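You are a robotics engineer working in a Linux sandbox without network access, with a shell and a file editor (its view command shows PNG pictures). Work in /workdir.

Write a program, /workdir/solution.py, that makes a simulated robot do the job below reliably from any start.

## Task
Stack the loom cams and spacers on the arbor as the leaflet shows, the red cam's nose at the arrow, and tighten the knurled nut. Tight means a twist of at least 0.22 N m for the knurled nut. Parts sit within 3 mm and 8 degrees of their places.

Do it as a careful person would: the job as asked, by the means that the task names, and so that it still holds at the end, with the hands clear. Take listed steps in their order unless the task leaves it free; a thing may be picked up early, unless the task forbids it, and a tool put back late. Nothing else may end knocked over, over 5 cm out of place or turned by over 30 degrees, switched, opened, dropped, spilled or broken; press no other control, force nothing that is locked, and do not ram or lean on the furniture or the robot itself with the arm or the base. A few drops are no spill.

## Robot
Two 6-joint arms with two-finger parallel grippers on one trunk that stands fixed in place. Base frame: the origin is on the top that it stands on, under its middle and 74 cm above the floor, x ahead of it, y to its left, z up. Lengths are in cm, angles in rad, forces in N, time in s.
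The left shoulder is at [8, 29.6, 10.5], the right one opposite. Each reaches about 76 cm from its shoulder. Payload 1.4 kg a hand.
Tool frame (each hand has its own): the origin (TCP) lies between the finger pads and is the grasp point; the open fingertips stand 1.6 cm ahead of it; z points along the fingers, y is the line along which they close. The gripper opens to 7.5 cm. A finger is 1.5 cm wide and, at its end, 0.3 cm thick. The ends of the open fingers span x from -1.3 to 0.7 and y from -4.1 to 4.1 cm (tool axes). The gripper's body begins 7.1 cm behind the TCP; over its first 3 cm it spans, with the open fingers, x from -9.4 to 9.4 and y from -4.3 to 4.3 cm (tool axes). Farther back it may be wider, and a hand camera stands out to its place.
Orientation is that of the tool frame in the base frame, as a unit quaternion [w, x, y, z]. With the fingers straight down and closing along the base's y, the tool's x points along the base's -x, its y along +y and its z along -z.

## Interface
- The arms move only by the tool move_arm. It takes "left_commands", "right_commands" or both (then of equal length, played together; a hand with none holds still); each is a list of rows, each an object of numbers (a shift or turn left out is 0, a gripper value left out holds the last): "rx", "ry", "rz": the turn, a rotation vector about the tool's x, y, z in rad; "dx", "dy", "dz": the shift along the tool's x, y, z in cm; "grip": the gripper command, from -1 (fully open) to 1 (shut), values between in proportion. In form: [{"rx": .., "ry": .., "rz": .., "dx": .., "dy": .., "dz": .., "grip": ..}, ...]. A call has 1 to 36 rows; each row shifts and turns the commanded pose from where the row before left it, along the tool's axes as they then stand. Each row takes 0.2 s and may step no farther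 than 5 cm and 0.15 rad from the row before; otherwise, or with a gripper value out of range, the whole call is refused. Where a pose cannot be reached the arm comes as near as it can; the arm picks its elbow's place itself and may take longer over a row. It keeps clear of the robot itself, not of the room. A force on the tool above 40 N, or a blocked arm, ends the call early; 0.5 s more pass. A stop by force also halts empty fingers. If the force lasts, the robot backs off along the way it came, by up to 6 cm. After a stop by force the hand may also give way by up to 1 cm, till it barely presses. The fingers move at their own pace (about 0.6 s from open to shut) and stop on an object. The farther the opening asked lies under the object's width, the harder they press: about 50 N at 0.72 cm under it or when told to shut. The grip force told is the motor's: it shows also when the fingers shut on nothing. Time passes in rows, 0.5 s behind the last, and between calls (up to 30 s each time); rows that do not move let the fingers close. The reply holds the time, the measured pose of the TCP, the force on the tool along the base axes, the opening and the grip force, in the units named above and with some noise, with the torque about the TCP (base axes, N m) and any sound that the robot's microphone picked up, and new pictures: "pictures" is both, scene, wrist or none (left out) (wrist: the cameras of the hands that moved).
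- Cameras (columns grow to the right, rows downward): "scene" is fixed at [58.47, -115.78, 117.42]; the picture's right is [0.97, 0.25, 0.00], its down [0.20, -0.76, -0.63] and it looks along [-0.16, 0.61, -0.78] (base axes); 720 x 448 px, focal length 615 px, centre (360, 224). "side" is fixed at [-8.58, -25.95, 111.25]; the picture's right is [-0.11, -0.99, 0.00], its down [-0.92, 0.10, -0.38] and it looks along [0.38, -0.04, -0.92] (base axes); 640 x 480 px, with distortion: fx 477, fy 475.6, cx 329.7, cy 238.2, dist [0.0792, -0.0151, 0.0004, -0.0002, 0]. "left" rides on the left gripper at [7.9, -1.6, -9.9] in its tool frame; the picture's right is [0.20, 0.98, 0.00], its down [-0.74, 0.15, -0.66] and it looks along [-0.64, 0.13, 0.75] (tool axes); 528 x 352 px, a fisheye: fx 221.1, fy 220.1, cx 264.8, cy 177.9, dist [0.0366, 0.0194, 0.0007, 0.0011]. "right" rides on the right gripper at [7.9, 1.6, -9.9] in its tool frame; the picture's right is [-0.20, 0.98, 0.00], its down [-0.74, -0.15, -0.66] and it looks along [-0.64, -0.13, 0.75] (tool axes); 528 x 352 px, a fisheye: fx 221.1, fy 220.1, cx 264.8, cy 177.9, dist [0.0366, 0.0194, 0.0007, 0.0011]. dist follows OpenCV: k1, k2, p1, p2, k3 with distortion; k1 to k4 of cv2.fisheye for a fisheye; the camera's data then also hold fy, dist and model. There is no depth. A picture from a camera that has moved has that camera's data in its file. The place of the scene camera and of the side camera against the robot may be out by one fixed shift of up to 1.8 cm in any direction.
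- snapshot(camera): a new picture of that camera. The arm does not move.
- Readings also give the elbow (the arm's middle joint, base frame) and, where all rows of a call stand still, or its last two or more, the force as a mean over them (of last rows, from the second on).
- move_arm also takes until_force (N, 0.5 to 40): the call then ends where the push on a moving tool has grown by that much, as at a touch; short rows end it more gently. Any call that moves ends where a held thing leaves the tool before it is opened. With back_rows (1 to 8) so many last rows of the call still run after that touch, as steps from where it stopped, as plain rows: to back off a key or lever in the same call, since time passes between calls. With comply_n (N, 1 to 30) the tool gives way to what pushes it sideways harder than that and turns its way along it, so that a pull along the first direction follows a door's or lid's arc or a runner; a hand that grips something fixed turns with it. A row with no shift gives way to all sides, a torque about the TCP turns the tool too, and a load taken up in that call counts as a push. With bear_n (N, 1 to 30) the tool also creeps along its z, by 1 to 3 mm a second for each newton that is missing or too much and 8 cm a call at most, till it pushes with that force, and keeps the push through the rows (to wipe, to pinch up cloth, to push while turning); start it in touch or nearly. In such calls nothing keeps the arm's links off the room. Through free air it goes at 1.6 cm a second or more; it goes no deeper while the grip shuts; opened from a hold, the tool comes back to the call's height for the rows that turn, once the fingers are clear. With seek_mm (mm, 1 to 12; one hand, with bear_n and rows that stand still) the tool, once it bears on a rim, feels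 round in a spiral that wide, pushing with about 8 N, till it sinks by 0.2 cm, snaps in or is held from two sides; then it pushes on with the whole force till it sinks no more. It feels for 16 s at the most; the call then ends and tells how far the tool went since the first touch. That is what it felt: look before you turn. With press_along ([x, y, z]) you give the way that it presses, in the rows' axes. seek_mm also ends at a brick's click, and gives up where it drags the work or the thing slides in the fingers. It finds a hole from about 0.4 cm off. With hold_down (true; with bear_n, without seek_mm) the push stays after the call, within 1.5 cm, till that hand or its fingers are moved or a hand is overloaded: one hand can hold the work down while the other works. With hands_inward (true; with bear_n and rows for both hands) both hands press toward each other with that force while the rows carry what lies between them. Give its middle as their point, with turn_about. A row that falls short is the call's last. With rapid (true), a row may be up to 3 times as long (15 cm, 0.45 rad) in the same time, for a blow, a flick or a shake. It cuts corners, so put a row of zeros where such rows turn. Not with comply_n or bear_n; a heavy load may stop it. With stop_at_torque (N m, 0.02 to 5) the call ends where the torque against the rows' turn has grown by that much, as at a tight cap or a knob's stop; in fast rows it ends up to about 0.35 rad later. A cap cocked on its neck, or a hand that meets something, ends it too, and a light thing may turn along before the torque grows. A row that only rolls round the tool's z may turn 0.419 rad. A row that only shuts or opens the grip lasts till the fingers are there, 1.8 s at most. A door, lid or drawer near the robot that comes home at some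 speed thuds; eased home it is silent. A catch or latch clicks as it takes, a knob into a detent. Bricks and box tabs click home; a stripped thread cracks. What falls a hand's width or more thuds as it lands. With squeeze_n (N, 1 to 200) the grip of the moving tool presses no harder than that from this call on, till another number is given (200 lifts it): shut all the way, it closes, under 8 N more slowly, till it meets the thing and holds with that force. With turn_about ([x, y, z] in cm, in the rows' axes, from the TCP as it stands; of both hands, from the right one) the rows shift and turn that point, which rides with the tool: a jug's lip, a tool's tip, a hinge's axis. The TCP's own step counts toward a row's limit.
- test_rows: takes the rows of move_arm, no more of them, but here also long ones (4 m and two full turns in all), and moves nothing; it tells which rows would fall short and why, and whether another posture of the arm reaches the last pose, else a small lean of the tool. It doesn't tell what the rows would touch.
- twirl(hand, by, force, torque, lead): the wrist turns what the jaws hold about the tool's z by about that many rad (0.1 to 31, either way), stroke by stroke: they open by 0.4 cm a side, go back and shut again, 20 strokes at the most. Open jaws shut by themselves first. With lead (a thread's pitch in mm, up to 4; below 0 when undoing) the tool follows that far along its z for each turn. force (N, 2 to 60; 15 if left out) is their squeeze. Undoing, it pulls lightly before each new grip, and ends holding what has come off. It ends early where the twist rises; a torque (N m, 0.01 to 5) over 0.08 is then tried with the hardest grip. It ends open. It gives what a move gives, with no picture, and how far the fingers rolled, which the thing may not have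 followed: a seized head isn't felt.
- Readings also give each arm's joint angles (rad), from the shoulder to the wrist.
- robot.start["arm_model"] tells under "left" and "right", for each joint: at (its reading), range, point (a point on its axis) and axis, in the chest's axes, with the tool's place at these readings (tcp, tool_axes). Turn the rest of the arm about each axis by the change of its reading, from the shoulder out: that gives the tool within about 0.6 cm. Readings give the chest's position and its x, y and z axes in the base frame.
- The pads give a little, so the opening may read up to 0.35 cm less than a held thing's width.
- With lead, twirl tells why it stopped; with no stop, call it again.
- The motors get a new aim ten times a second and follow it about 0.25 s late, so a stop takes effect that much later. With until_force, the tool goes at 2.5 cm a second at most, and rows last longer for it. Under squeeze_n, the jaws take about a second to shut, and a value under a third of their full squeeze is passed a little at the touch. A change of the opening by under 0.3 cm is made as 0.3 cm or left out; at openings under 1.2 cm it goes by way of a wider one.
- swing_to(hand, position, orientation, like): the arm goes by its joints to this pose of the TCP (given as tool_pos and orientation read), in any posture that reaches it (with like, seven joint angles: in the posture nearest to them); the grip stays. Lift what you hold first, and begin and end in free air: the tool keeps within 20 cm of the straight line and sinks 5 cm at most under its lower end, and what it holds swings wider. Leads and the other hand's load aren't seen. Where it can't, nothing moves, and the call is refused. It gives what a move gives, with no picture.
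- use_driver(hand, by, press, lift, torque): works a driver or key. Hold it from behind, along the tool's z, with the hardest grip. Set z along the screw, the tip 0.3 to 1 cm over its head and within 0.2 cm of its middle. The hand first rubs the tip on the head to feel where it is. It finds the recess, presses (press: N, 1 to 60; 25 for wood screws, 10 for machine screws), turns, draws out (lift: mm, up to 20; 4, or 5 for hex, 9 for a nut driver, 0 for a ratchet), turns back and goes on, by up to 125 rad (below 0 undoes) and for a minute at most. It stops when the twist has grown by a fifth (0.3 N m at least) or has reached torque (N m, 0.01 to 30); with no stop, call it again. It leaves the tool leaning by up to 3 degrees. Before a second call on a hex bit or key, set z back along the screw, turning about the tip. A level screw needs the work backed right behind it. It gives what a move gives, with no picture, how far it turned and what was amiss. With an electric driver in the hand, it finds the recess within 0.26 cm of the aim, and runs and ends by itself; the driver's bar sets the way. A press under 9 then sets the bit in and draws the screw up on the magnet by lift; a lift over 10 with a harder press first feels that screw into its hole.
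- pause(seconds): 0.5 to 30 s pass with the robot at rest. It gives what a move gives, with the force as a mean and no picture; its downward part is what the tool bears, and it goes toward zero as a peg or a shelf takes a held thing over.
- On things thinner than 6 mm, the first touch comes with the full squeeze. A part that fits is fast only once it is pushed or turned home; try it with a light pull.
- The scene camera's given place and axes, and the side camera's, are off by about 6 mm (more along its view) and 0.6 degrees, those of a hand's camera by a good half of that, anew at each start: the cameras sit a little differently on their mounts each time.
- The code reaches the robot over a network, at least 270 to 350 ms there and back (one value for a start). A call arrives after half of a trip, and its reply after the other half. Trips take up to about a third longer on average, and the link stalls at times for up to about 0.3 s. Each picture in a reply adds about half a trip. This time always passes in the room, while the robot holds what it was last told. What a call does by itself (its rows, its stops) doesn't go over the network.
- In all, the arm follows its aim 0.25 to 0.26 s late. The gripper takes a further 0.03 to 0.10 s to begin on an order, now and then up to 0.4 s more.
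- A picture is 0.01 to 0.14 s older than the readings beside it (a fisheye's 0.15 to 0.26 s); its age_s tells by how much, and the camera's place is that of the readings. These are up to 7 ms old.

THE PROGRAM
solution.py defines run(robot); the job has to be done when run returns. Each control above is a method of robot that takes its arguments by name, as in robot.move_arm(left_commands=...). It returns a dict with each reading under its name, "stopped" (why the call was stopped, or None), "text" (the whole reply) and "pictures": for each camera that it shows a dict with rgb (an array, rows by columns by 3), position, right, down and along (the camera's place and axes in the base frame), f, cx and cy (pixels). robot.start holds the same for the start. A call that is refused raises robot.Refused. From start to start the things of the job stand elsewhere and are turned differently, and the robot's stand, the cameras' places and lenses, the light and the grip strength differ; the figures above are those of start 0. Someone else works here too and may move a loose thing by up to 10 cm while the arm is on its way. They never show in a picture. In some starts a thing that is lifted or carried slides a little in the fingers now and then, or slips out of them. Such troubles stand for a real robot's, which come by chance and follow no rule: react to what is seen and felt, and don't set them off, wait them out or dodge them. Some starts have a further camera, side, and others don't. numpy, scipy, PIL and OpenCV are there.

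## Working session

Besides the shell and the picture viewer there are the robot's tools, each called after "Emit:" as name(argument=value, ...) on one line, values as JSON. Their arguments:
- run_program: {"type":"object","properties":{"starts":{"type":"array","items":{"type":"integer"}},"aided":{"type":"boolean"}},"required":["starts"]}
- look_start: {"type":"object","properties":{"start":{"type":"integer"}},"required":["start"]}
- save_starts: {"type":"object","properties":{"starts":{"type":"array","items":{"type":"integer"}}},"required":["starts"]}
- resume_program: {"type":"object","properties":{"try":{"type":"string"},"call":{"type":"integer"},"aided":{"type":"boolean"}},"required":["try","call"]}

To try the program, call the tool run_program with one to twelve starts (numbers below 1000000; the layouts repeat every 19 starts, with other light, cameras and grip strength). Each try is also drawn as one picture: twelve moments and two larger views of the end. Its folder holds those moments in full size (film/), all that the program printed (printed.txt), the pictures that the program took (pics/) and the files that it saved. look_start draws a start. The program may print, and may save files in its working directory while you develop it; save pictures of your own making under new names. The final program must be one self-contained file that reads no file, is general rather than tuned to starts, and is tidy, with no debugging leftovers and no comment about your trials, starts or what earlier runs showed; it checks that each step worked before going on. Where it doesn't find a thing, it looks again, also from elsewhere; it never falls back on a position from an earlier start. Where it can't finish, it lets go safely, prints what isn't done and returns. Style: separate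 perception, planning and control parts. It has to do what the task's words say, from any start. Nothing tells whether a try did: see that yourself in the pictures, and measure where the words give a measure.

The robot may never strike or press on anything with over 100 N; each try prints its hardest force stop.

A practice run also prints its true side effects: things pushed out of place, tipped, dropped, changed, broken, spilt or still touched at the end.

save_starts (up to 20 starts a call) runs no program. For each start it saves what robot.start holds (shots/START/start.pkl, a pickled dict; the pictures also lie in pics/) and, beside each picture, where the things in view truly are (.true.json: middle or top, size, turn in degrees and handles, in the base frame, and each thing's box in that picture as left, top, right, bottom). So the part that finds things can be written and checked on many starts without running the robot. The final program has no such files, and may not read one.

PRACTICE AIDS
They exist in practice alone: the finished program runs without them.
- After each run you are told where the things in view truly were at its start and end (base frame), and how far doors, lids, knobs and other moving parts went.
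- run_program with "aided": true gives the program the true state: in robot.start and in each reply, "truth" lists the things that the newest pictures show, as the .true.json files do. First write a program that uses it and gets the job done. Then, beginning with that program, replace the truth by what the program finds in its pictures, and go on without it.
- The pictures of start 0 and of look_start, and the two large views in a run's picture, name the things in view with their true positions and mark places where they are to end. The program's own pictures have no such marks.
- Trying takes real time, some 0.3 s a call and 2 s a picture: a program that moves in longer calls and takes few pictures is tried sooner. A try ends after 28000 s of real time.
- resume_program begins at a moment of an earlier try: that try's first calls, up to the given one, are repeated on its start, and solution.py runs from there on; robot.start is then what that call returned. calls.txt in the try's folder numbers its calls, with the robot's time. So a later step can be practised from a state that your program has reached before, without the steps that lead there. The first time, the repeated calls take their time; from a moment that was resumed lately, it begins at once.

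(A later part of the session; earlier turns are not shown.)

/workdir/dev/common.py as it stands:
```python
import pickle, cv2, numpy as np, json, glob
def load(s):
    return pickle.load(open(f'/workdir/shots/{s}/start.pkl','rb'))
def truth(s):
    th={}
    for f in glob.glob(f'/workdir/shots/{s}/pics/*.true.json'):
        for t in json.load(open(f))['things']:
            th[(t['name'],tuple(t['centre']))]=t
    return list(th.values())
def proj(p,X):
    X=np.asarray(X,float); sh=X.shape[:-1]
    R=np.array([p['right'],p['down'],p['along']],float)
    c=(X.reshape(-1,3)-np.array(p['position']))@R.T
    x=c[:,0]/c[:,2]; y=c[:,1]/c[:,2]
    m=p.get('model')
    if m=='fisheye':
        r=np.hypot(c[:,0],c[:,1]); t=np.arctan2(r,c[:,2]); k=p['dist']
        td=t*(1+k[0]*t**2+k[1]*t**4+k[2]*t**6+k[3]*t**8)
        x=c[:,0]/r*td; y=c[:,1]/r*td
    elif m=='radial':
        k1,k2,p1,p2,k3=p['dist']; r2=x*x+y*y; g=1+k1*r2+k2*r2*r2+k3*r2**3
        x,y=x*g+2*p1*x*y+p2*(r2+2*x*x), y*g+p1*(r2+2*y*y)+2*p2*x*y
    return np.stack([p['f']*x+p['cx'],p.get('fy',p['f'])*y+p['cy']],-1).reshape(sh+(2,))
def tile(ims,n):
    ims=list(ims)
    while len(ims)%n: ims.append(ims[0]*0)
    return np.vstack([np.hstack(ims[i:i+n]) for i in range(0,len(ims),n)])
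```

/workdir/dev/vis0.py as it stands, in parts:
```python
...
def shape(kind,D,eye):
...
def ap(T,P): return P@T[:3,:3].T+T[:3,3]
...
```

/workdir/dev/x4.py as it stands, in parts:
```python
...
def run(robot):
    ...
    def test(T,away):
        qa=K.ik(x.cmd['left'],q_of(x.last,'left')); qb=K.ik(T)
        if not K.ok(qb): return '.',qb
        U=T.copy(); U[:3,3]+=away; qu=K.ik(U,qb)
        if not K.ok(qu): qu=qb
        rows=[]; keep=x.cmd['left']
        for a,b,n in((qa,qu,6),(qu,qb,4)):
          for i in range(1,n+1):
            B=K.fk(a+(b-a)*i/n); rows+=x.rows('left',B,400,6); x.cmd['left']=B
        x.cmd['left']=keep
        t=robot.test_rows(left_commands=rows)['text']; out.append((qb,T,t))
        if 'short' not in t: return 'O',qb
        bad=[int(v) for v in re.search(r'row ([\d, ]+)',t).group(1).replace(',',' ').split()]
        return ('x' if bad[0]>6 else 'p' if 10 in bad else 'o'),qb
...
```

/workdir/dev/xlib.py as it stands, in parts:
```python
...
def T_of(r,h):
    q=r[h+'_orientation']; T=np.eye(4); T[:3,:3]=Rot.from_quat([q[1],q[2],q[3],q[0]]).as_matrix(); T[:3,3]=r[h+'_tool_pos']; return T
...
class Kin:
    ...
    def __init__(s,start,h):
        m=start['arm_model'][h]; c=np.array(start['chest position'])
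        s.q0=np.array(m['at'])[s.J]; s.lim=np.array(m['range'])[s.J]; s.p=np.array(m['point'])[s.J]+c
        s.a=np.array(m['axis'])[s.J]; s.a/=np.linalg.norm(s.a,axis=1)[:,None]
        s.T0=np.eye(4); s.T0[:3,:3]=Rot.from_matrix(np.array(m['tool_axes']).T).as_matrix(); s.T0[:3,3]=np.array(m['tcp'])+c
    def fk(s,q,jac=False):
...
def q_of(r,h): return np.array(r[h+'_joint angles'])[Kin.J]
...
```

View /workdir/v/a.png

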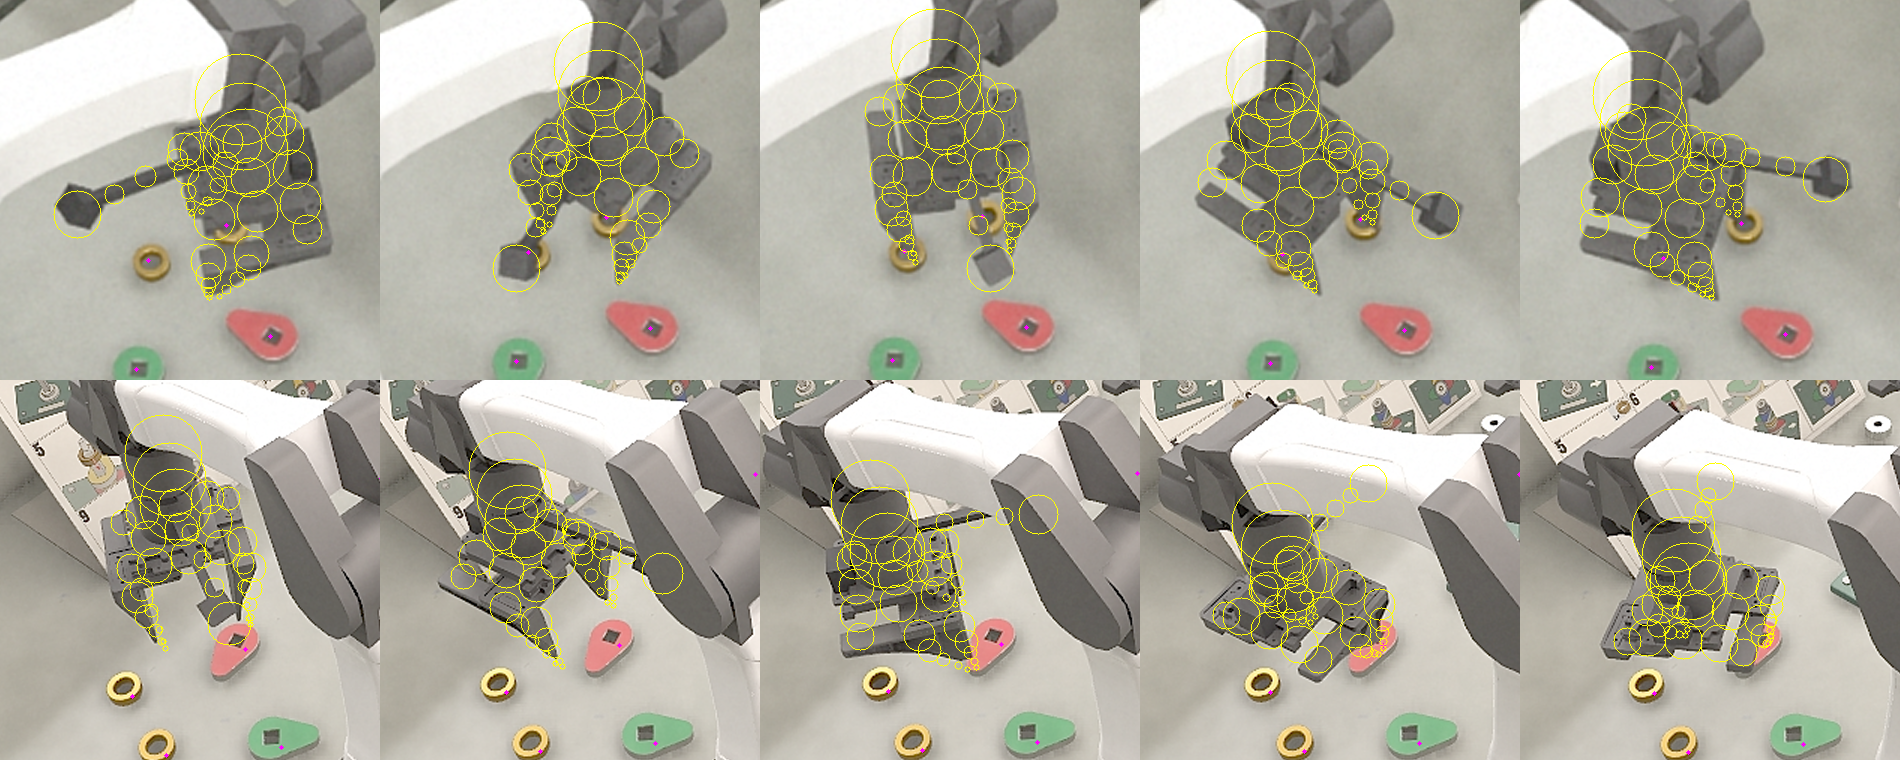

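```bash
cd /workdir/dev; export OMP_NUM_THREADS=1 OPENBLAS_NUM_THREADS=1; cat > sc.py <<'EOF'
from vis0 import *
import re
from scipy.optimize import differential_evolution
def hand(w,side):
    B=[(x,y,-8.6,1.6) for x in(-7.9,-4.6,-1.3) for y in(-3,0,3)]
    B+=[(-4.5,0,z,3.2) for z in(-12,-15,-18)]
    B+=[(8.5,-1.7*side,-10.6,1.8),(5.5,-1.3*side,-11.7,.8),(3,-.9*side,-12.5,.8),(.5,-.5*side,-13.3,.8)]
    for s in(1,-1):
        B+=[(x,s*(w/2+r*.9),z,r) for x,z,r in((.2,1.3,.3),(-.6,1.3,.3),(.2,.2,.45),(-1.3,.2,.45),(.1,-1.5,.7),(-2.3,-1.5,.7),(0,-3.7,1.1),(-3.2,-3.7,1.1),(-.3,-6.5,1.6),(-3,-6.5,1.6),(-5.6,-7.2,1.6),(-8,-7.2,1.6))]
    return np.array(B)
P=pickle.load(open('/workdir/runs/006_start5/probe.pkl','rb')); K=Kin(load(5),'left')
B=hand(5,1)
def seg(C,a,b):
    a=np.array(a,float);b=np.array(b,float); t=np.clip((C-a)@(b-a)/((b-a)@(b-a)),0,1); return np.linalg.norm(C-a-t[:,None]*(b-a),axis=1)
def cyl(C,c,r,h):
    d=np.c_[np.hypot(C[:,0]-c[0],C[:,1]-c[1])-r,C[:,2]-h]; return np.linalg.norm(np.maximum(d,0),axis=1)+np.minimum(d.max(1),0)
rows=[]
for q,T,t in P:
    bad=[int(v) for v in re.search(r'row ([\d, ]+)',t).group(1).replace(',',' ').split()] if 'short' in t else []
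    if bad and bad[0]<=6 and 10 in bad: continue
    C=ap(T,B[:,:3]); u=np.array([np.cos(-q[0]),np.sin(-q[0]),0]); sh=np.array([6,30,10.5])+2*u; el=sh+26.4*(np.sin(q[1])*u+[0,0,np.cos(q[1])])
    d=[cyl(C,(.5,0),5.2,4.5),cyl(C,(.3,0),4,10),seg(C,(.5,0,10),(-15.5,0,55))-2,cyl(C,(6,30),3.5,7),seg(C,sh,sh+[0,0,.1])-4,seg(C,sh,el)-3]
    rows.append((10 not in bad,[np.min(x-B[:,3]) for x in d],[np.argmin(x-B[:,3]) for x in d],T[:2,3]))
ok=np.array([r[0] for r in rows]); Dd=np.array([r[1] for r in rows])
np.set_printoptions(precision=1,suppress=True,linewidth=200)
for j in range(6): print(j,np.sort(Dd[ok,j])[:14])
r=differential_evolution(lambda m:np.sum(((Dd-m).min(1)>0)!=ok),[(-2,4)]*6,seed=0,tol=0,maxiter=100); print(r.x,r.fun,len(ok))
for row in rows:
    if ((np.array(row[1])-r.x).min()>0)!=row[0]: print(row[0],np.array(row[1]),np.array(row[2]),row[3])
EOF
python3 sc.py
```

```text
0 [-0.5 -0.4 -0.4 -0.2 -0.2 -0.1 -0.1 -0.1 -0.  -0.   0.   0.   0.1  0.1]
1 [-1.1 -0.9 -0.8 -0.7 -0.6 -0.5 -0.3 -0.2 -0.2 -0.2 -0.1 -0.1 -0.  -0. ]
2 [-0.3  0.8  0.9  0.9  0.9  1.   1.   1.   1.1  1.2  1.2  1.3  1.4  1.4]
3 [1.9 1.9 2.  2.4 2.6 2.6 2.7 2.8 3.  3.  3.2 3.2 3.2 3.2]
4 [0.3 0.4 0.5 0.6 0.6 0.8 0.8 0.8 0.9 1.  1.1 1.1 1.2 1.3]
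5 [1.  1.3 1.3 1.4 1.4 1.5 1.5 1.5 1.6 1.6 1.6 1.6 1.8 1.8]
[-0.4 -0.3  0.5  2.1  0.6  1.3] 18.0 299
True [17.2 18.5 20.6  1.9  0.6  1.6] [39 39 11 36 36 36] [15.7 31.2]
False [19.1 19.7 21.6  3.   1.2  2.2] [12 12 12 12 13 13] [16.8 32.2]
True [21.4 22.3 24.2  2.4  0.3  1.3] [39 39 39 36 36 36] [17.  32.4]
True [22.4 23.3 25.2  2.7  0.5  1.5] [39 39 39 36 36 36] [17.  32.4]
True [19.1 20.3 22.4  2.   0.4  1.4] [39 39 39 36 36 36] [17.  32.2]
True [25.9 25.8 27.6  6.3  0.9  1. ] [12 12 12 12 12 12] [17.2 32.5]
True [17.9 18.3 20.1  1.9  0.8  1.8] [ 0 11 11 36 36 36] [17. 32.]
False [ 0.1  0.2  2.6 12.1  9.5 10.5] [22 24 24 38 38 38] [0.8 8.9]
False [-0.2  0.1  2.4 12.   9.9 10.9] [34 36 36 25 25 25] [1.  8.9]
True [-0.1 -0.8  1.  12.5 10.1 11.1] [33 38 38 12 12 12] [4.4 8.5]
False [-0.  -0.2  2.  12.1  9.6 10.6] [22 24 24 38 38 38] [4.6 8.3]
False [-0.2 -0.2  2.1 12.   9.9 10.9] [22 24 24 37 37 37] [4.4 8.4]
True [-0.5 -0.9  1.4 17.3 15.3 16.3] [34 36  6 12 12 12] [ 9.8 -1. ]
True [ 0.  -0.5  1.2 20.5 18.4 19.2] [34 13 14 12 12 11] [ 9.7 -1.1]
True [ 0.3 -0.6  0.8 22.7 20.2 20. ] [12 13 14 25 26 27] [ 9.7 -1.5]
True [ 0.3 -0.7  1.1 18.4 15.8 16.6] [33 38 39 12 12 12] [10.2 -1.2]
True [ 2.  -1.1  0.9 22.7 20.2 20.2] [22 12 12 24 25 11] [ 9.9 -1.4]
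True [ 2.4  0.5 -0.3 23.1 20.2 19.1] [34 12 12 12 12 12] [10.1 -1.4]
```

```bash
mkdir -p /workdir/dev/src; cd /workdir/dev/src; cat > a_head.py <<'EOF'
"""Stack the loom cams and spacers on the arbor as the leaflet shows and tighten the knurled nut.

The file has three parts.  PERCEPTION finds the base plate, the leaflet and the loose parts by fitting their
outlines to the pictures.  PLANNING holds the arm kinematics, the obstacles and the choice of grasps and paths.
CONTROL drives the soft arms by feedback and works through the leaflet's steps, checking each of them.

Lengths are in cm and angles in rad.  A pose is a 4 x 4 matrix.  A part's frame lies in its underside, on its
bore's axis, with x towards a cam's nose.  The plate's frame lies on the table, under the arbor, with x along
the arrow.
"""
import itertools
from dataclasses import dataclass, field

import cv2
import numpy as np
from scipy.ndimage import gaussian_filter1d, maximum_filter
from scipy.sparse.csgraph import dijkstra
from scipy.spatial.transform import Rotation

DEG = np.pi / 180
HANDS = ("left", "right")


@dataclass(frozen=True)
class Kind:
    """A sort of part: radius of its round body, height, radius (or half width) of its bore."""
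    name: str
    radius: float
    height: float
    bore: float
    is_cam: bool = False


RED, YELLOW, GREEN, BLUE = (Kind(f"{colour} cam", 2.3, 1.2, 0.82, True) for colour in ("red", "yellow", "green", "blue"))
SPACER = Kind("spacer", 1.7, 1.2, 1.05)
COLLAR = Kind("thrust collar", 2.1, 1.0, 1.05)
NUT = Kind("knurled nut", 1.75, 1.8, 0.5)
KINDS = (RED, YELLOW, GREEN, BLUE, SPACER, COLLAR, NUT)
NOSE_CENTRE, NOSE_RADIUS = 3.53, 1.15

# The leaflet's steps from the bottom up, with each cam's nose counted anticlockwise from the arrow.
STEPS = ((RED, 0), (SPACER, 0), (YELLOW, 90 * DEG), (SPACER, 0), (GREEN, 180 * DEG), (SPACER, 0),
         (BLUE, 270 * DEG), (COLLAR, 0), (NUT, 0))

PLATE_HALF, PLATE_TOP = (8.33, 5.36), 1.43
HUB_TOP, SHANK_TOP, STUD_TOP = 3.0, 12.2, 14.0
FINGERTIP = 1.6


class Trouble(Exception):
    """A step did not work out; the message says what was seen or felt."""


# ======================================================================================================================
# Geometry
# ======================================================================================================================

def turn(axis, angle):
    """Rotation matrices about a coordinate axis (0, 1 or 2), for one angle or an array of them."""
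    angle = np.asarray(angle, float)
    i, j = (axis + 1) % 3, (axis + 2) % 3
    matrix = np.zeros(angle.shape + (3, 3))
    matrix[..., axis, axis] = 1
    matrix[..., i, i] = matrix[..., j, j] = np.cos(angle)
    matrix[..., j, i] = np.sin(angle)
    matrix[..., i, j] = -np.sin(angle)
    return matrix


def make_pose(rotation, position):
    rotation = np.asarray(rotation, float)
    pose = np.zeros(rotation.shape[:-2] + (4, 4))
    pose[..., :3, :3], pose[..., :3, 3], pose[..., 3, 3] = rotation, position, 1
    return pose


def flat_pose(x, y, yaw=0.0, z=0.0):
    return make_pose(turn(2, yaw), (x, y, z))


def inverse(pose):
    return np.linalg.inv(pose)


def transform(pose, points):
    return np.asarray(points, float) @ np.swapaxes(pose[..., :3, :3], -1, -2) + (
        pose[..., None, :3, 3] if pose.ndim > 2 else pose[:3, 3])


def shifted(pose, offset):
    moved = pose.copy()
    moved[..., :3, 3] += offset
    return moved


def raised(pose, height):
    return shifted(pose, (0, 0, height))


def displaced(pose, twist):
    """The pose shifted by twist[:3] and turned about its own origin by twist[3:], both along the outer axes."""
    twist = np.asarray(twist, float)
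    return make_pose(Rotation.from_rotvec(twist[..., 3:]).as_matrix() @ pose[..., :3, :3],
                     pose[..., :3, 3] + twist[..., :3])


def twist_between(start, end):
    """The twist for which displaced(start, twist) is end."""
    rotation = Rotation.from_matrix(end[..., :3, :3] @ np.swapaxes(start[..., :3, :3], -1, -2))
    return np.concatenate([end[..., :3, 3] - start[..., :3, 3], rotation.as_rotvec()], -1)


def yaw_of(pose):
    return np.arctan2(pose[..., 1, 0], pose[..., 0, 0])


def tilt_of(pose):
    return np.arccos(np.clip(pose[..., 2, 2], -1, 1))


def wrap(angle):
    return (angle + np.pi) % (2 * np.pi) - np.pi


def length(vectors):
    return np.linalg.norm(vectors, axis=-1)


def gap(a, b):
    """Distance between two poses as seen from above."""
    return length(a[..., :2, 3] - b[..., :2, 3])


def bearing(angle):
    angle = np.asarray(angle, float)
    return np.stack([np.cos(angle), np.sin(angle), 0 * angle], -1)

EOF
cat > c_kin.py <<'EOF'

# ======================================================================================================================
# PLANNING
# ======================================================================================================================

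class Kinematics:
    """Closed-form model of one arm.

    Its six angles are: the arm's bearing, the upper arm's lean, the bend of the elbow, the bend of the wrist, the
    wrist's side lean and the tool's roll.  They differ from the joint readings only by sign and offset.
    """
    JOINTS = [0, 1, 3, 4, 5, 6]

    def __init__(self, start, hand):
        model, chest = start["arm_model"][hand], np.array(start["chest position"])
        points, axes = np.array(model["point"])[self.JOINTS] + chest, np.array(model["axis"])[self.JOINTS]
        tool = make_pose(Rotation.from_matrix(np.array(model["tool_axes"]).T).as_matrix(), model["tcp"] + chest)
        wrist = points[5] + axes[5] * ((points[4] - points[5]) @ axes[5])
        self.side = 1 if hand == "left" else -1
        self.base = np.r_[points[0, :2], points[1, 2]]
        self.shoulder_offset = length(points[1] - self.base)
        self.links = length(np.diff([points[1], points[2], points[3], wrist], axis=0))
        self.wrist_in_tool = transform(inverse(tool), wrist)
        reference = self.angles(tool)
        self.signs = np.sign((self.jacobian(reference)[3:].T * axes).sum(1))
        self.offsets = reference - self.signs * np.array(model["at"])[self.JOINTS]
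        self.limits = np.sort(self.offsets + self.signs * np.array(model["range"])[self.JOINTS].T, axis=0)

    def skeleton(self, angles):
        """Shoulder, elbow, wrist bend and wrist centre, and the tool's pose."""
        angles = np.asarray(angles, float)
        out, leans = bearing(angles[..., :1]), np.cumsum(angles[..., 1:4], -1)[..., None]
        links = self.links[:, None] * (np.sin(leans) * out + np.cos(leans) * (0, 0, 1))
        points = self.base + np.cumsum(np.concatenate([self.shoulder_offset * out, links], -2), -2)
        rotation = turn(2, angles[..., 0]) @ turn(1, leans[..., 2, 0]) @ turn(0, angles[..., 4]) @ turn(2, angles[..., 5])
        return points, make_pose(rotation, points[..., 3, :] - rotation @ self.wrist_in_tool)

    def tool(self, angles):
        return self.skeleton(angles)[1]

    def angles(self, tool):
        """The elbow-up angles for tool poses; NaN where the arm is too short."""
        wrist = tool[..., :3, :3] @ self.wrist_in_tool + tool[..., :3, 3] - self.base
        azimuth = np.arctan2(wrist[..., 1], wrist[..., 0])
        local = turn(2, -azimuth) @ tool[..., :3, :3]
        lean = np.arctan2(local[..., 0, 2], local[..., 2, 2]) % (2 * np.pi)
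        upper, fore, hand = self.links
        out = length(wrist[..., :2]) - self.shoulder_offset - hand * np.sin(lean)
        up = wrist[..., 2] - hand * np.cos(lean)
        with np.errstate(invalid="ignore"):
            elbow = np.arccos((out ** 2 + up ** 2 - upper ** 2 - fore ** 2) / (2 * upper * fore))
        shoulder = np.arctan2(out, up) - np.arctan2(fore * np.sin(elbow), upper + fore * np.cos(elbow))
        return np.stack([azimuth, shoulder, elbow, lean - shoulder - elbow, -np.arcsin(local[..., 1, 2]),
                         np.arctan2(local[..., 1, 0], local[..., 1, 1])], -1)

    def jacobian(self, angles):
        """The tool's twist (rows) for a change of each angle (columns)."""
        angles = np.asarray(angles, float)[..., None, :]
        return np.swapaxes(twist_between(self.tool(angles), self.tool(angles + 1e-4 * np.eye(6))), -1, -2) / 1e-4

    def leeway(self, angles):
        """How far the nearest joint is from its end; negative out of reach."""
        room = np.minimum(angles - self.limits[0], self.limits[1] - angles)
        room[..., 2] = np.minimum(room[..., 2], (angles[..., 2] - 0.12) / 2)
        return np.nan_to_num(room, nan=-1.0).min(-1)

EOF
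cd ..; cat > t_kin.py <<'EOF'
from common import *
exec(open('src/a_head.py').read()+open('src/c_kin.py').read())
from xlib import T_of,q_of
np.set_printoptions(precision=3,suppress=True,linewidth=200)
L=pickle.load(open('/workdir/runs/004_start5/log.pkl','rb'))
for h,ix in(('left',range(1,19)),('right',range(21,34))):
    K=Kinematics(L[0][2],h); print(K.base,K.links,K.wrist_in_tool,K.signs,K.offsets,'\n',K.limits)
    prev=K.angles(T_of(L[0][2],h))
    for i in ix:
        a=K.angles(T_of(L[i][2],h)); c=K.angles(L[i][3][h])
        print(i,'dev',np.abs(a-K.offsets-K.signs*q_of(L[i][2],h)).max().round(4),'move',np.round(a-prev,2),'slack',np.round((c-a)*1000).astype(int)); prev=a
EOF
python3 t_kin.py
```

```text
[ 6.02 29.99 10.5 ] [26.404 25.217  7.394] [ -4.397  -0.005 -16.631] [-1.  1.  1.  1. -1. -1.] [-0.     0.    -0.24   0.24   1.571 -0.   ] 
 [[-3.02  -1.536 -0.205 -1.296 -1.536 -2.06 ]
 [ 2.583  2.06   2.814  1.776  1.536  2.059]]
1 dev 0.0019 move [-0.05 -0.37  0.32  0.04 -0.   -0.04] slack [ -7 -22  17   1 -14 -13]
2 dev 0.0027 move [-0.7   0.17 -0.25  0.08 -0.    0.06] slack [ -4  13 -11   3 -11  19]
3 dev 0.0019 move [ 0.08 -0.03  0.06 -0.   -0.   -1.19] slack [ 11 -24  13  -9 -10 -14]
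4 dev 0.0026 move [-0.29 -0.   -0.01  0.    0.    2.54] slack [ -9   5  -9  -4 -11  15]
5 dev 0.0023 move [ 0.47 -0.17  0.2  -0.03 -0.   -1.05] slack [ 12 -23  20 -15  -6 -15]
6 dev 0.0022 move [-0.11  0.01  0.2  -0.24  0.    0.1 ] slack [-5 15 10 -8 -8 20]
7 dev 0.0009 move [-0.14 -0.   -0.    0.02 -0.    0.38] slack [ -6 -17   7   8  -8  23]
8 dev 0.0019 move [ 0.04 -0.    0.24 -0.22 -0.    0.06] slack [  8 -22  14 -12  -7  19]
9 dev 0.0016 move [ 0.25 -0.09 -0.21  0.3  -0.   -0.41] slack [ 10 -17 -15   8  -5 -11]
10 dev 0.0009 move [ 0.19  0.27 -0.18 -0.11 -0.   -0.33] slack [  8  16 -16 -14  -3 -17]
11 dev 0.0029 move [ 0.    0.04  0.09 -0.15  0.   -0.01] slack [  7  11  17 -17  -5  -8]
12 dev 0.0008 move [-0.1  -0.01  0.14 -0.09 -0.    0.82] slack [ -4 -27  19 -17  -3  23]
13 dev 0.0025 move [ 0.18  0.01 -0.03  0.    0.   -1.34] slack [  4  16 -15  -3  -5 -17]
14 dev 0.0011 move [ 0.39 -0.07 -0.03  0.12 -0.01  0.61] slack [  7 -21 -16   9   1  19]
15 dev 0.0012 move [ 0.    0.    0.08 -0.13  0.    0.  ] slack [  6  19  11 -13   1  16]
16 dev 0.0021 move [ 0.16  0.1  -0.14  0.04 -0.   -0.86] slack [  7  25 -23  12   2 -18]
17 dev 0.0028 move [-0.38 -0.45  0.41  0.05  0.    0.61] slack [ -6 -13  15   4  -2  22]
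18 dev 0.001 move [ 0.12 -0.    0.12 -0.1  -0.   -0.53] slack [ 10 -10  13 -15  -1 -11]
[  6.02 -30.01  10.5 ] [26.406 25.226  7.399] [ -4.401  -0.002 -16.638] [1. 1. 1. 1. 1. 1.] [-0.    -0.    -0.24   0.24  -1.571  0.   ] 
 [[-2.583 -1.536 -0.205 -1.296 -1.536 -2.059]
 [ 3.019  2.059  2.814  1.776  1.536  2.06 ]]
21 dev 0.0029 move [ 0.35 -0.01  0.01 -0.01  0.    0.  ] slack [ -2   0   3 -12  12 -10]
22 dev 0.0023 move [ 0.04  0.32 -0.3  -0.04  0.    0.19] slack [  3  27 -24  -2  10  13]
23 dev 0.0018 move [-0.    0.    0.05 -0.07 -0.    0.  ] slack [  4  24   9 -11  12  12]
24 dev 0.0027 move [ 0.21 -0.15  0.26 -0.06 -0.   -0.3 ] slack [  4 -28  10 -12  12 -11]
25 dev 0.0012 move [ 0.    0.    0.06 -0.08 -0.    0.  ] slack [  4 -18  11 -10  13 -11]
26 dev 0.0015 move [-0.39 -0.45  0.46 -0.01  0.01 -0.04] slack [ -3 -19  16 -10   5 -13]
27 dev 0.002 move [-0.05  0.02  0.14 -0.19 -0.    0.27] slack [-4 12 12 -9  6 16]
28 dev 0.001 move [-0.13 -0.09  0.14 -0.02  0.    1.09] slack [ -6 -17   9  -8   5  17]
29 dev 0.001 move [ 0.3  -0.    0.   -0.   -0.   -2.44] slack [  9  -9   0  -7   6 -16]
30 dev 0.0014 move [ 0.37 -0.23  0.02  0.18 -0.    1.21] slack [  3 -17  12  17  10  10]
31 dev 0.0014 move [ 0.22 -0.    0.14 -0.14 -0.    0.22] slack [  4   6  15 -13  12  11]
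32 dev 0.0027 move [-0.4   0.07 -0.36  0.29  0.01 -0.38] slack [ -7  13 -22  16   5 -17]
33 dev 0.0025 move [-0.02  0.03 -0.11  0.08 -0.   -0.02] slack [ -6  11 -20  15   5 -17]
```

```bash
cd /workdir; ls; ls dev dev/src runs; cat dev/src/a_head.py; cat dev/src/c_kin.py
```

```text
dev
pics
runs
shots
solution.py
start0
v
dev:
cal1.py
cal2.pkl
cal2.py
cal3.pkl
cal3.py
cal4.pkl
cal4.py
common.py
fing.py
hm.py
obst.py
sc.py
src
t_kin.py
vis0.py
x1.py
x2.py
x3.py
x4.py
xlib.py

dev/src:
a_head.py
c_kin.py

runs:
002_start5
003_start5
004_start5
005_start5
006_start5
"""Stack the loom cams and spacers on the arbor as the leaflet shows and tighten the knurled nut.

The file has three parts.  PERCEPTION finds the base plate, the leaflet and the loose parts by fitting their
outlines to the pictures.  PLANNING holds the arm kinematics, the obstacles and the choice of grasps and paths.
CONTROL drives the soft arms by feedback and works through the leaflet's steps, checking each of them.

Lengths are in cm and angles in rad.  A pose is a 4 x 4 matrix.  A part's frame lies in its underside, on its
bore's axis, with x towards a cam's nose.  The plate's frame lies on the table, under the arbor, with x along
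the arrow.
"""
import itertools
from dataclasses import dataclass, field

import cv2
import numpy as np
from scipy.ndimage import gaussian_filter1d, maximum_filter
from scipy.sparse.csgraph import dijkstra
from scipy.spatial.transform import Rotation

DEG = np.pi / 180
HANDS = ("left", "right")


@dataclass(frozen=True)
class Kind:
    """A sort of part: radius of its round body, height, radius (or half width) of its bore."""
    name: str
    radius: float
    height: float
    bore: float
    is_cam: bool = False


RED, YELLOW, GREEN, BLUE = (Kind(f"{colour} cam", 2.3, 1.2, 0.82, True) for colour in ("red", "yellow", "green", "blue"))
SPACER = Kind("spacer", 1.7, 1.2, 1.05)
COLLAR = Kind("thrust collar", 2.1, 1.0, 1.05)
NUT = Kind("knurled nut", 1.75, 1.8, 0.5)
KINDS = (RED, YELLOW, GREEN, BLUE, SPACER, COLLAR, NUT)
NOSE_CENTRE, NOSE_RADIUS = 3.53, 1.15

# The leaflet's steps from the bottom up, with each cam's nose counted anticlockwise from the arrow.
STEPS = ((RED, 0), (SPACER, 0), (YELLOW, 90 * DEG), (SPACER, 0), (GREEN, 180 * DEG), (SPACER, 0),
         (BLUE, 270 * DEG), (COLLAR, 0), (NUT, 0))

PLATE_HALF, PLATE_TOP = (8.33, 5.36), 1.43
HUB_TOP, SHANK_TOP, STUD_TOP = 3.0, 12.2, 14.0
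FINGERTIP = 1.6


class Trouble(Exception):
    """A step did not work out; the message says what was seen or felt."""


# ======================================================================================================================
# Geometry
# ======================================================================================================================

def turn(axis, angle):
    """Rotation matrices about a coordinate axis (0, 1 or 2), for one angle or an array of them."""
    angle = np.asarray(angle, float)
    i, j = (axis + 1) % 3, (axis + 2) % 3
    matrix = np.zeros(angle.shape + (3, 3))
    matrix[..., axis, axis] = 1
    matrix[..., i, i] = matrix[..., j, j] = np.cos(angle)
    matrix[..., j, i] = np.sin(angle)
    matrix[..., i, j] = -np.sin(angle)
    return matrix


def make_pose(rotation, position):
    rotation = np.asarray(rotation, float)
    pose = np.zeros(rotation.shape[:-2] + (4, 4))
    pose[..., :3, :3], pose[..., :3, 3], pose[..., 3, 3] = rotation, position, 1
    return pose


def flat_pose(x, y, yaw=0.0, z=0.0):
    return make_pose(turn(2, yaw), (x, y, z))


def inverse(pose):
    return np.linalg.inv(pose)


def transform(pose, points):
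    return np.asarray(points, float) @ np.swapaxes(pose[..., :3, :3], -1, -2) + (
        pose[..., None, :3, 3] if pose.ndim > 2 else pose[:3, 3])


def shifted(pose, offset):
    moved = pose.copy()
    moved[..., :3, 3] += offset
    return moved


def raised(pose, height):
    return shifted(pose, (0, 0, height))


def displaced(pose, twist):
    """The pose shifted by twist[:3] and turned about its own origin by twist[3:], both along the outer axes."""
    twist = np.asarray(twist, float)
    return make_pose(Rotation.from_rotvec(twist[..., 3:]).as_matrix() @ pose[..., :3, :3],
                     pose[..., :3, 3] + twist[..., :3])


def twist_between(start, end):
    """The twist for which displaced(start, twist) is end."""
    rotation = Rotation.from_matrix(end[..., :3, :3] @ np.swapaxes(start[..., :3, :3], -1, -2))
    return np.concatenate([end[..., :3, 3] - start[..., :3, 3], rotation.as_rotvec()], -1)


def yaw_of(pose):
    return np.arctan2(pose[..., 1, 0], pose[..., 0, 0])


def tilt_of(pose):
    return np.arccos(np.clip(pose[..., 2, 2], -1, 1))


def wrap(angle):
    return (angle + np.pi) % (2 * np.pi) - np.pi


def length(vectors):
    return np.linalg.norm(vectors, axis=-1)


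def gap(a, b):
    """Distance between two poses as seen from above."""
    return length(a[..., :2, 3] - b[..., :2, 3])


def bearing(angle):
    angle = np.asarray(angle, float)
    return np.stack([np.cos(angle), np.sin(angle), 0 * angle], -1)


# ======================================================================================================================
# PLANNING
# ======================================================================================================================

class Kinematics:
    """Closed-form model of one arm.

    Its six angles are: the arm's bearing, the upper arm's lean, the bend of the elbow, the bend of the wrist, the
    wrist's side lean and the tool's roll.  They differ from the joint readings only by sign and offset.
    """
    JOINTS = [0, 1, 3, 4, 5, 6]

    def __init__(self, start, hand):
        model, chest = start["arm_model"][hand], np.array(start["chest position"])
        points, axes = np.array(model["point"])[self.JOINTS] + chest, np.array(model["axis"])[self.JOINTS]
        tool = make_pose(Rotation.from_matrix(np.array(model["tool_axes"]).T).as_matrix(), model["tcp"] + chest)
        wrist = points[5] + axes[5] * ((points[4] - points[5]) @ axes[5])
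        self.side = 1 if hand == "left" else -1
        self.base = np.r_[points[0, :2], points[1, 2]]
        self.shoulder_offset = length(points[1] - self.base)
        self.links = length(np.diff([points[1], points[2], points[3], wrist], axis=0))
        self.wrist_in_tool = transform(inverse(tool), wrist)
        reference = self.angles(tool)
        self.signs = np.sign((self.jacobian(reference)[3:].T * axes).sum(1))
        self.offsets = reference - self.signs * np.array(model["at"])[self.JOINTS]
        self.limits = np.sort(self.offsets + self.signs * np.array(model["range"])[self.JOINTS].T, axis=0)

    def skeleton(self, angles):
        """Shoulder, elbow, wrist bend and wrist centre, and the tool's pose."""
        angles = np.asarray(angles, float)
        out, leans = bearing(angles[..., :1]), np.cumsum(angles[..., 1:4], -1)[..., None]
        links = self.links[:, None] * (np.sin(leans) * out + np.cos(leans) * (0, 0, 1))
        points = self.base + np.cumsum(np.concatenate([self.shoulder_offset * out, links], -2), -2)
        rotation = turn(2, angles[..., 0]) @ turn(1, leans[..., 2, 0]) @ turn(0, angles[..., 4]) @ turn(2, angles[..., 5])
        return points, make_pose(rotation, points[..., 3, :] - rotation @ self.wrist_in_tool)

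    def tool(self, angles):
        return self.skeleton(angles)[1]

    def angles(self, tool):
        """The elbow-up angles for tool poses; NaN where the arm is too short."""
        wrist = tool[..., :3, :3] @ self.wrist_in_tool + tool[..., :3, 3] - self.base
        azimuth = np.arctan2(wrist[..., 1], wrist[..., 0])
        local = turn(2, -azimuth) @ tool[..., :3, :3]
        lean = np.arctan2(local[..., 0, 2], local[..., 2, 2]) % (2 * np.pi)
        upper, fore, hand = self.links
        out = length(wrist[..., :2]) - self.shoulder_offset - hand * np.sin(lean)
        up = wrist[..., 2] - hand * np.cos(lean)
        with np.errstate(invalid="ignore"):
            elbow = np.arccos((out ** 2 + up ** 2 - upper ** 2 - fore ** 2) / (2 * upper * fore))
        shoulder = np.arctan2(out, up) - np.arctan2(fore * np.sin(elbow), upper + fore * np.cos(elbow))
        return np.stack([azimuth, shoulder, elbow, lean - shoulder - elbow, -np.arcsin(local[..., 1, 2]),
                         np.arctan2(local[..., 1, 0], local[..., 1, 1])], -1)

    def jacobian(self, angles):
        """The tool's twist (rows) for a change of each angle (columns)."""
        angles = np.asarray(angles, float)[..., None, :]
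        return np.swapaxes(twist_between(self.tool(angles), self.tool(angles + 1e-4 * np.eye(6))), -1, -2) / 1e-4

    def leeway(self, angles):
        """How far the nearest joint is from its end; negative out of reach."""
        room = np.minimum(angles - self.limits[0], self.limits[1] - angles)
        room[..., 2] = np.minimum(room[..., 2], (angles[..., 2] - 0.12) / 2)
        return np.nan_to_num(room, nan=-1.0).min(-1)
```

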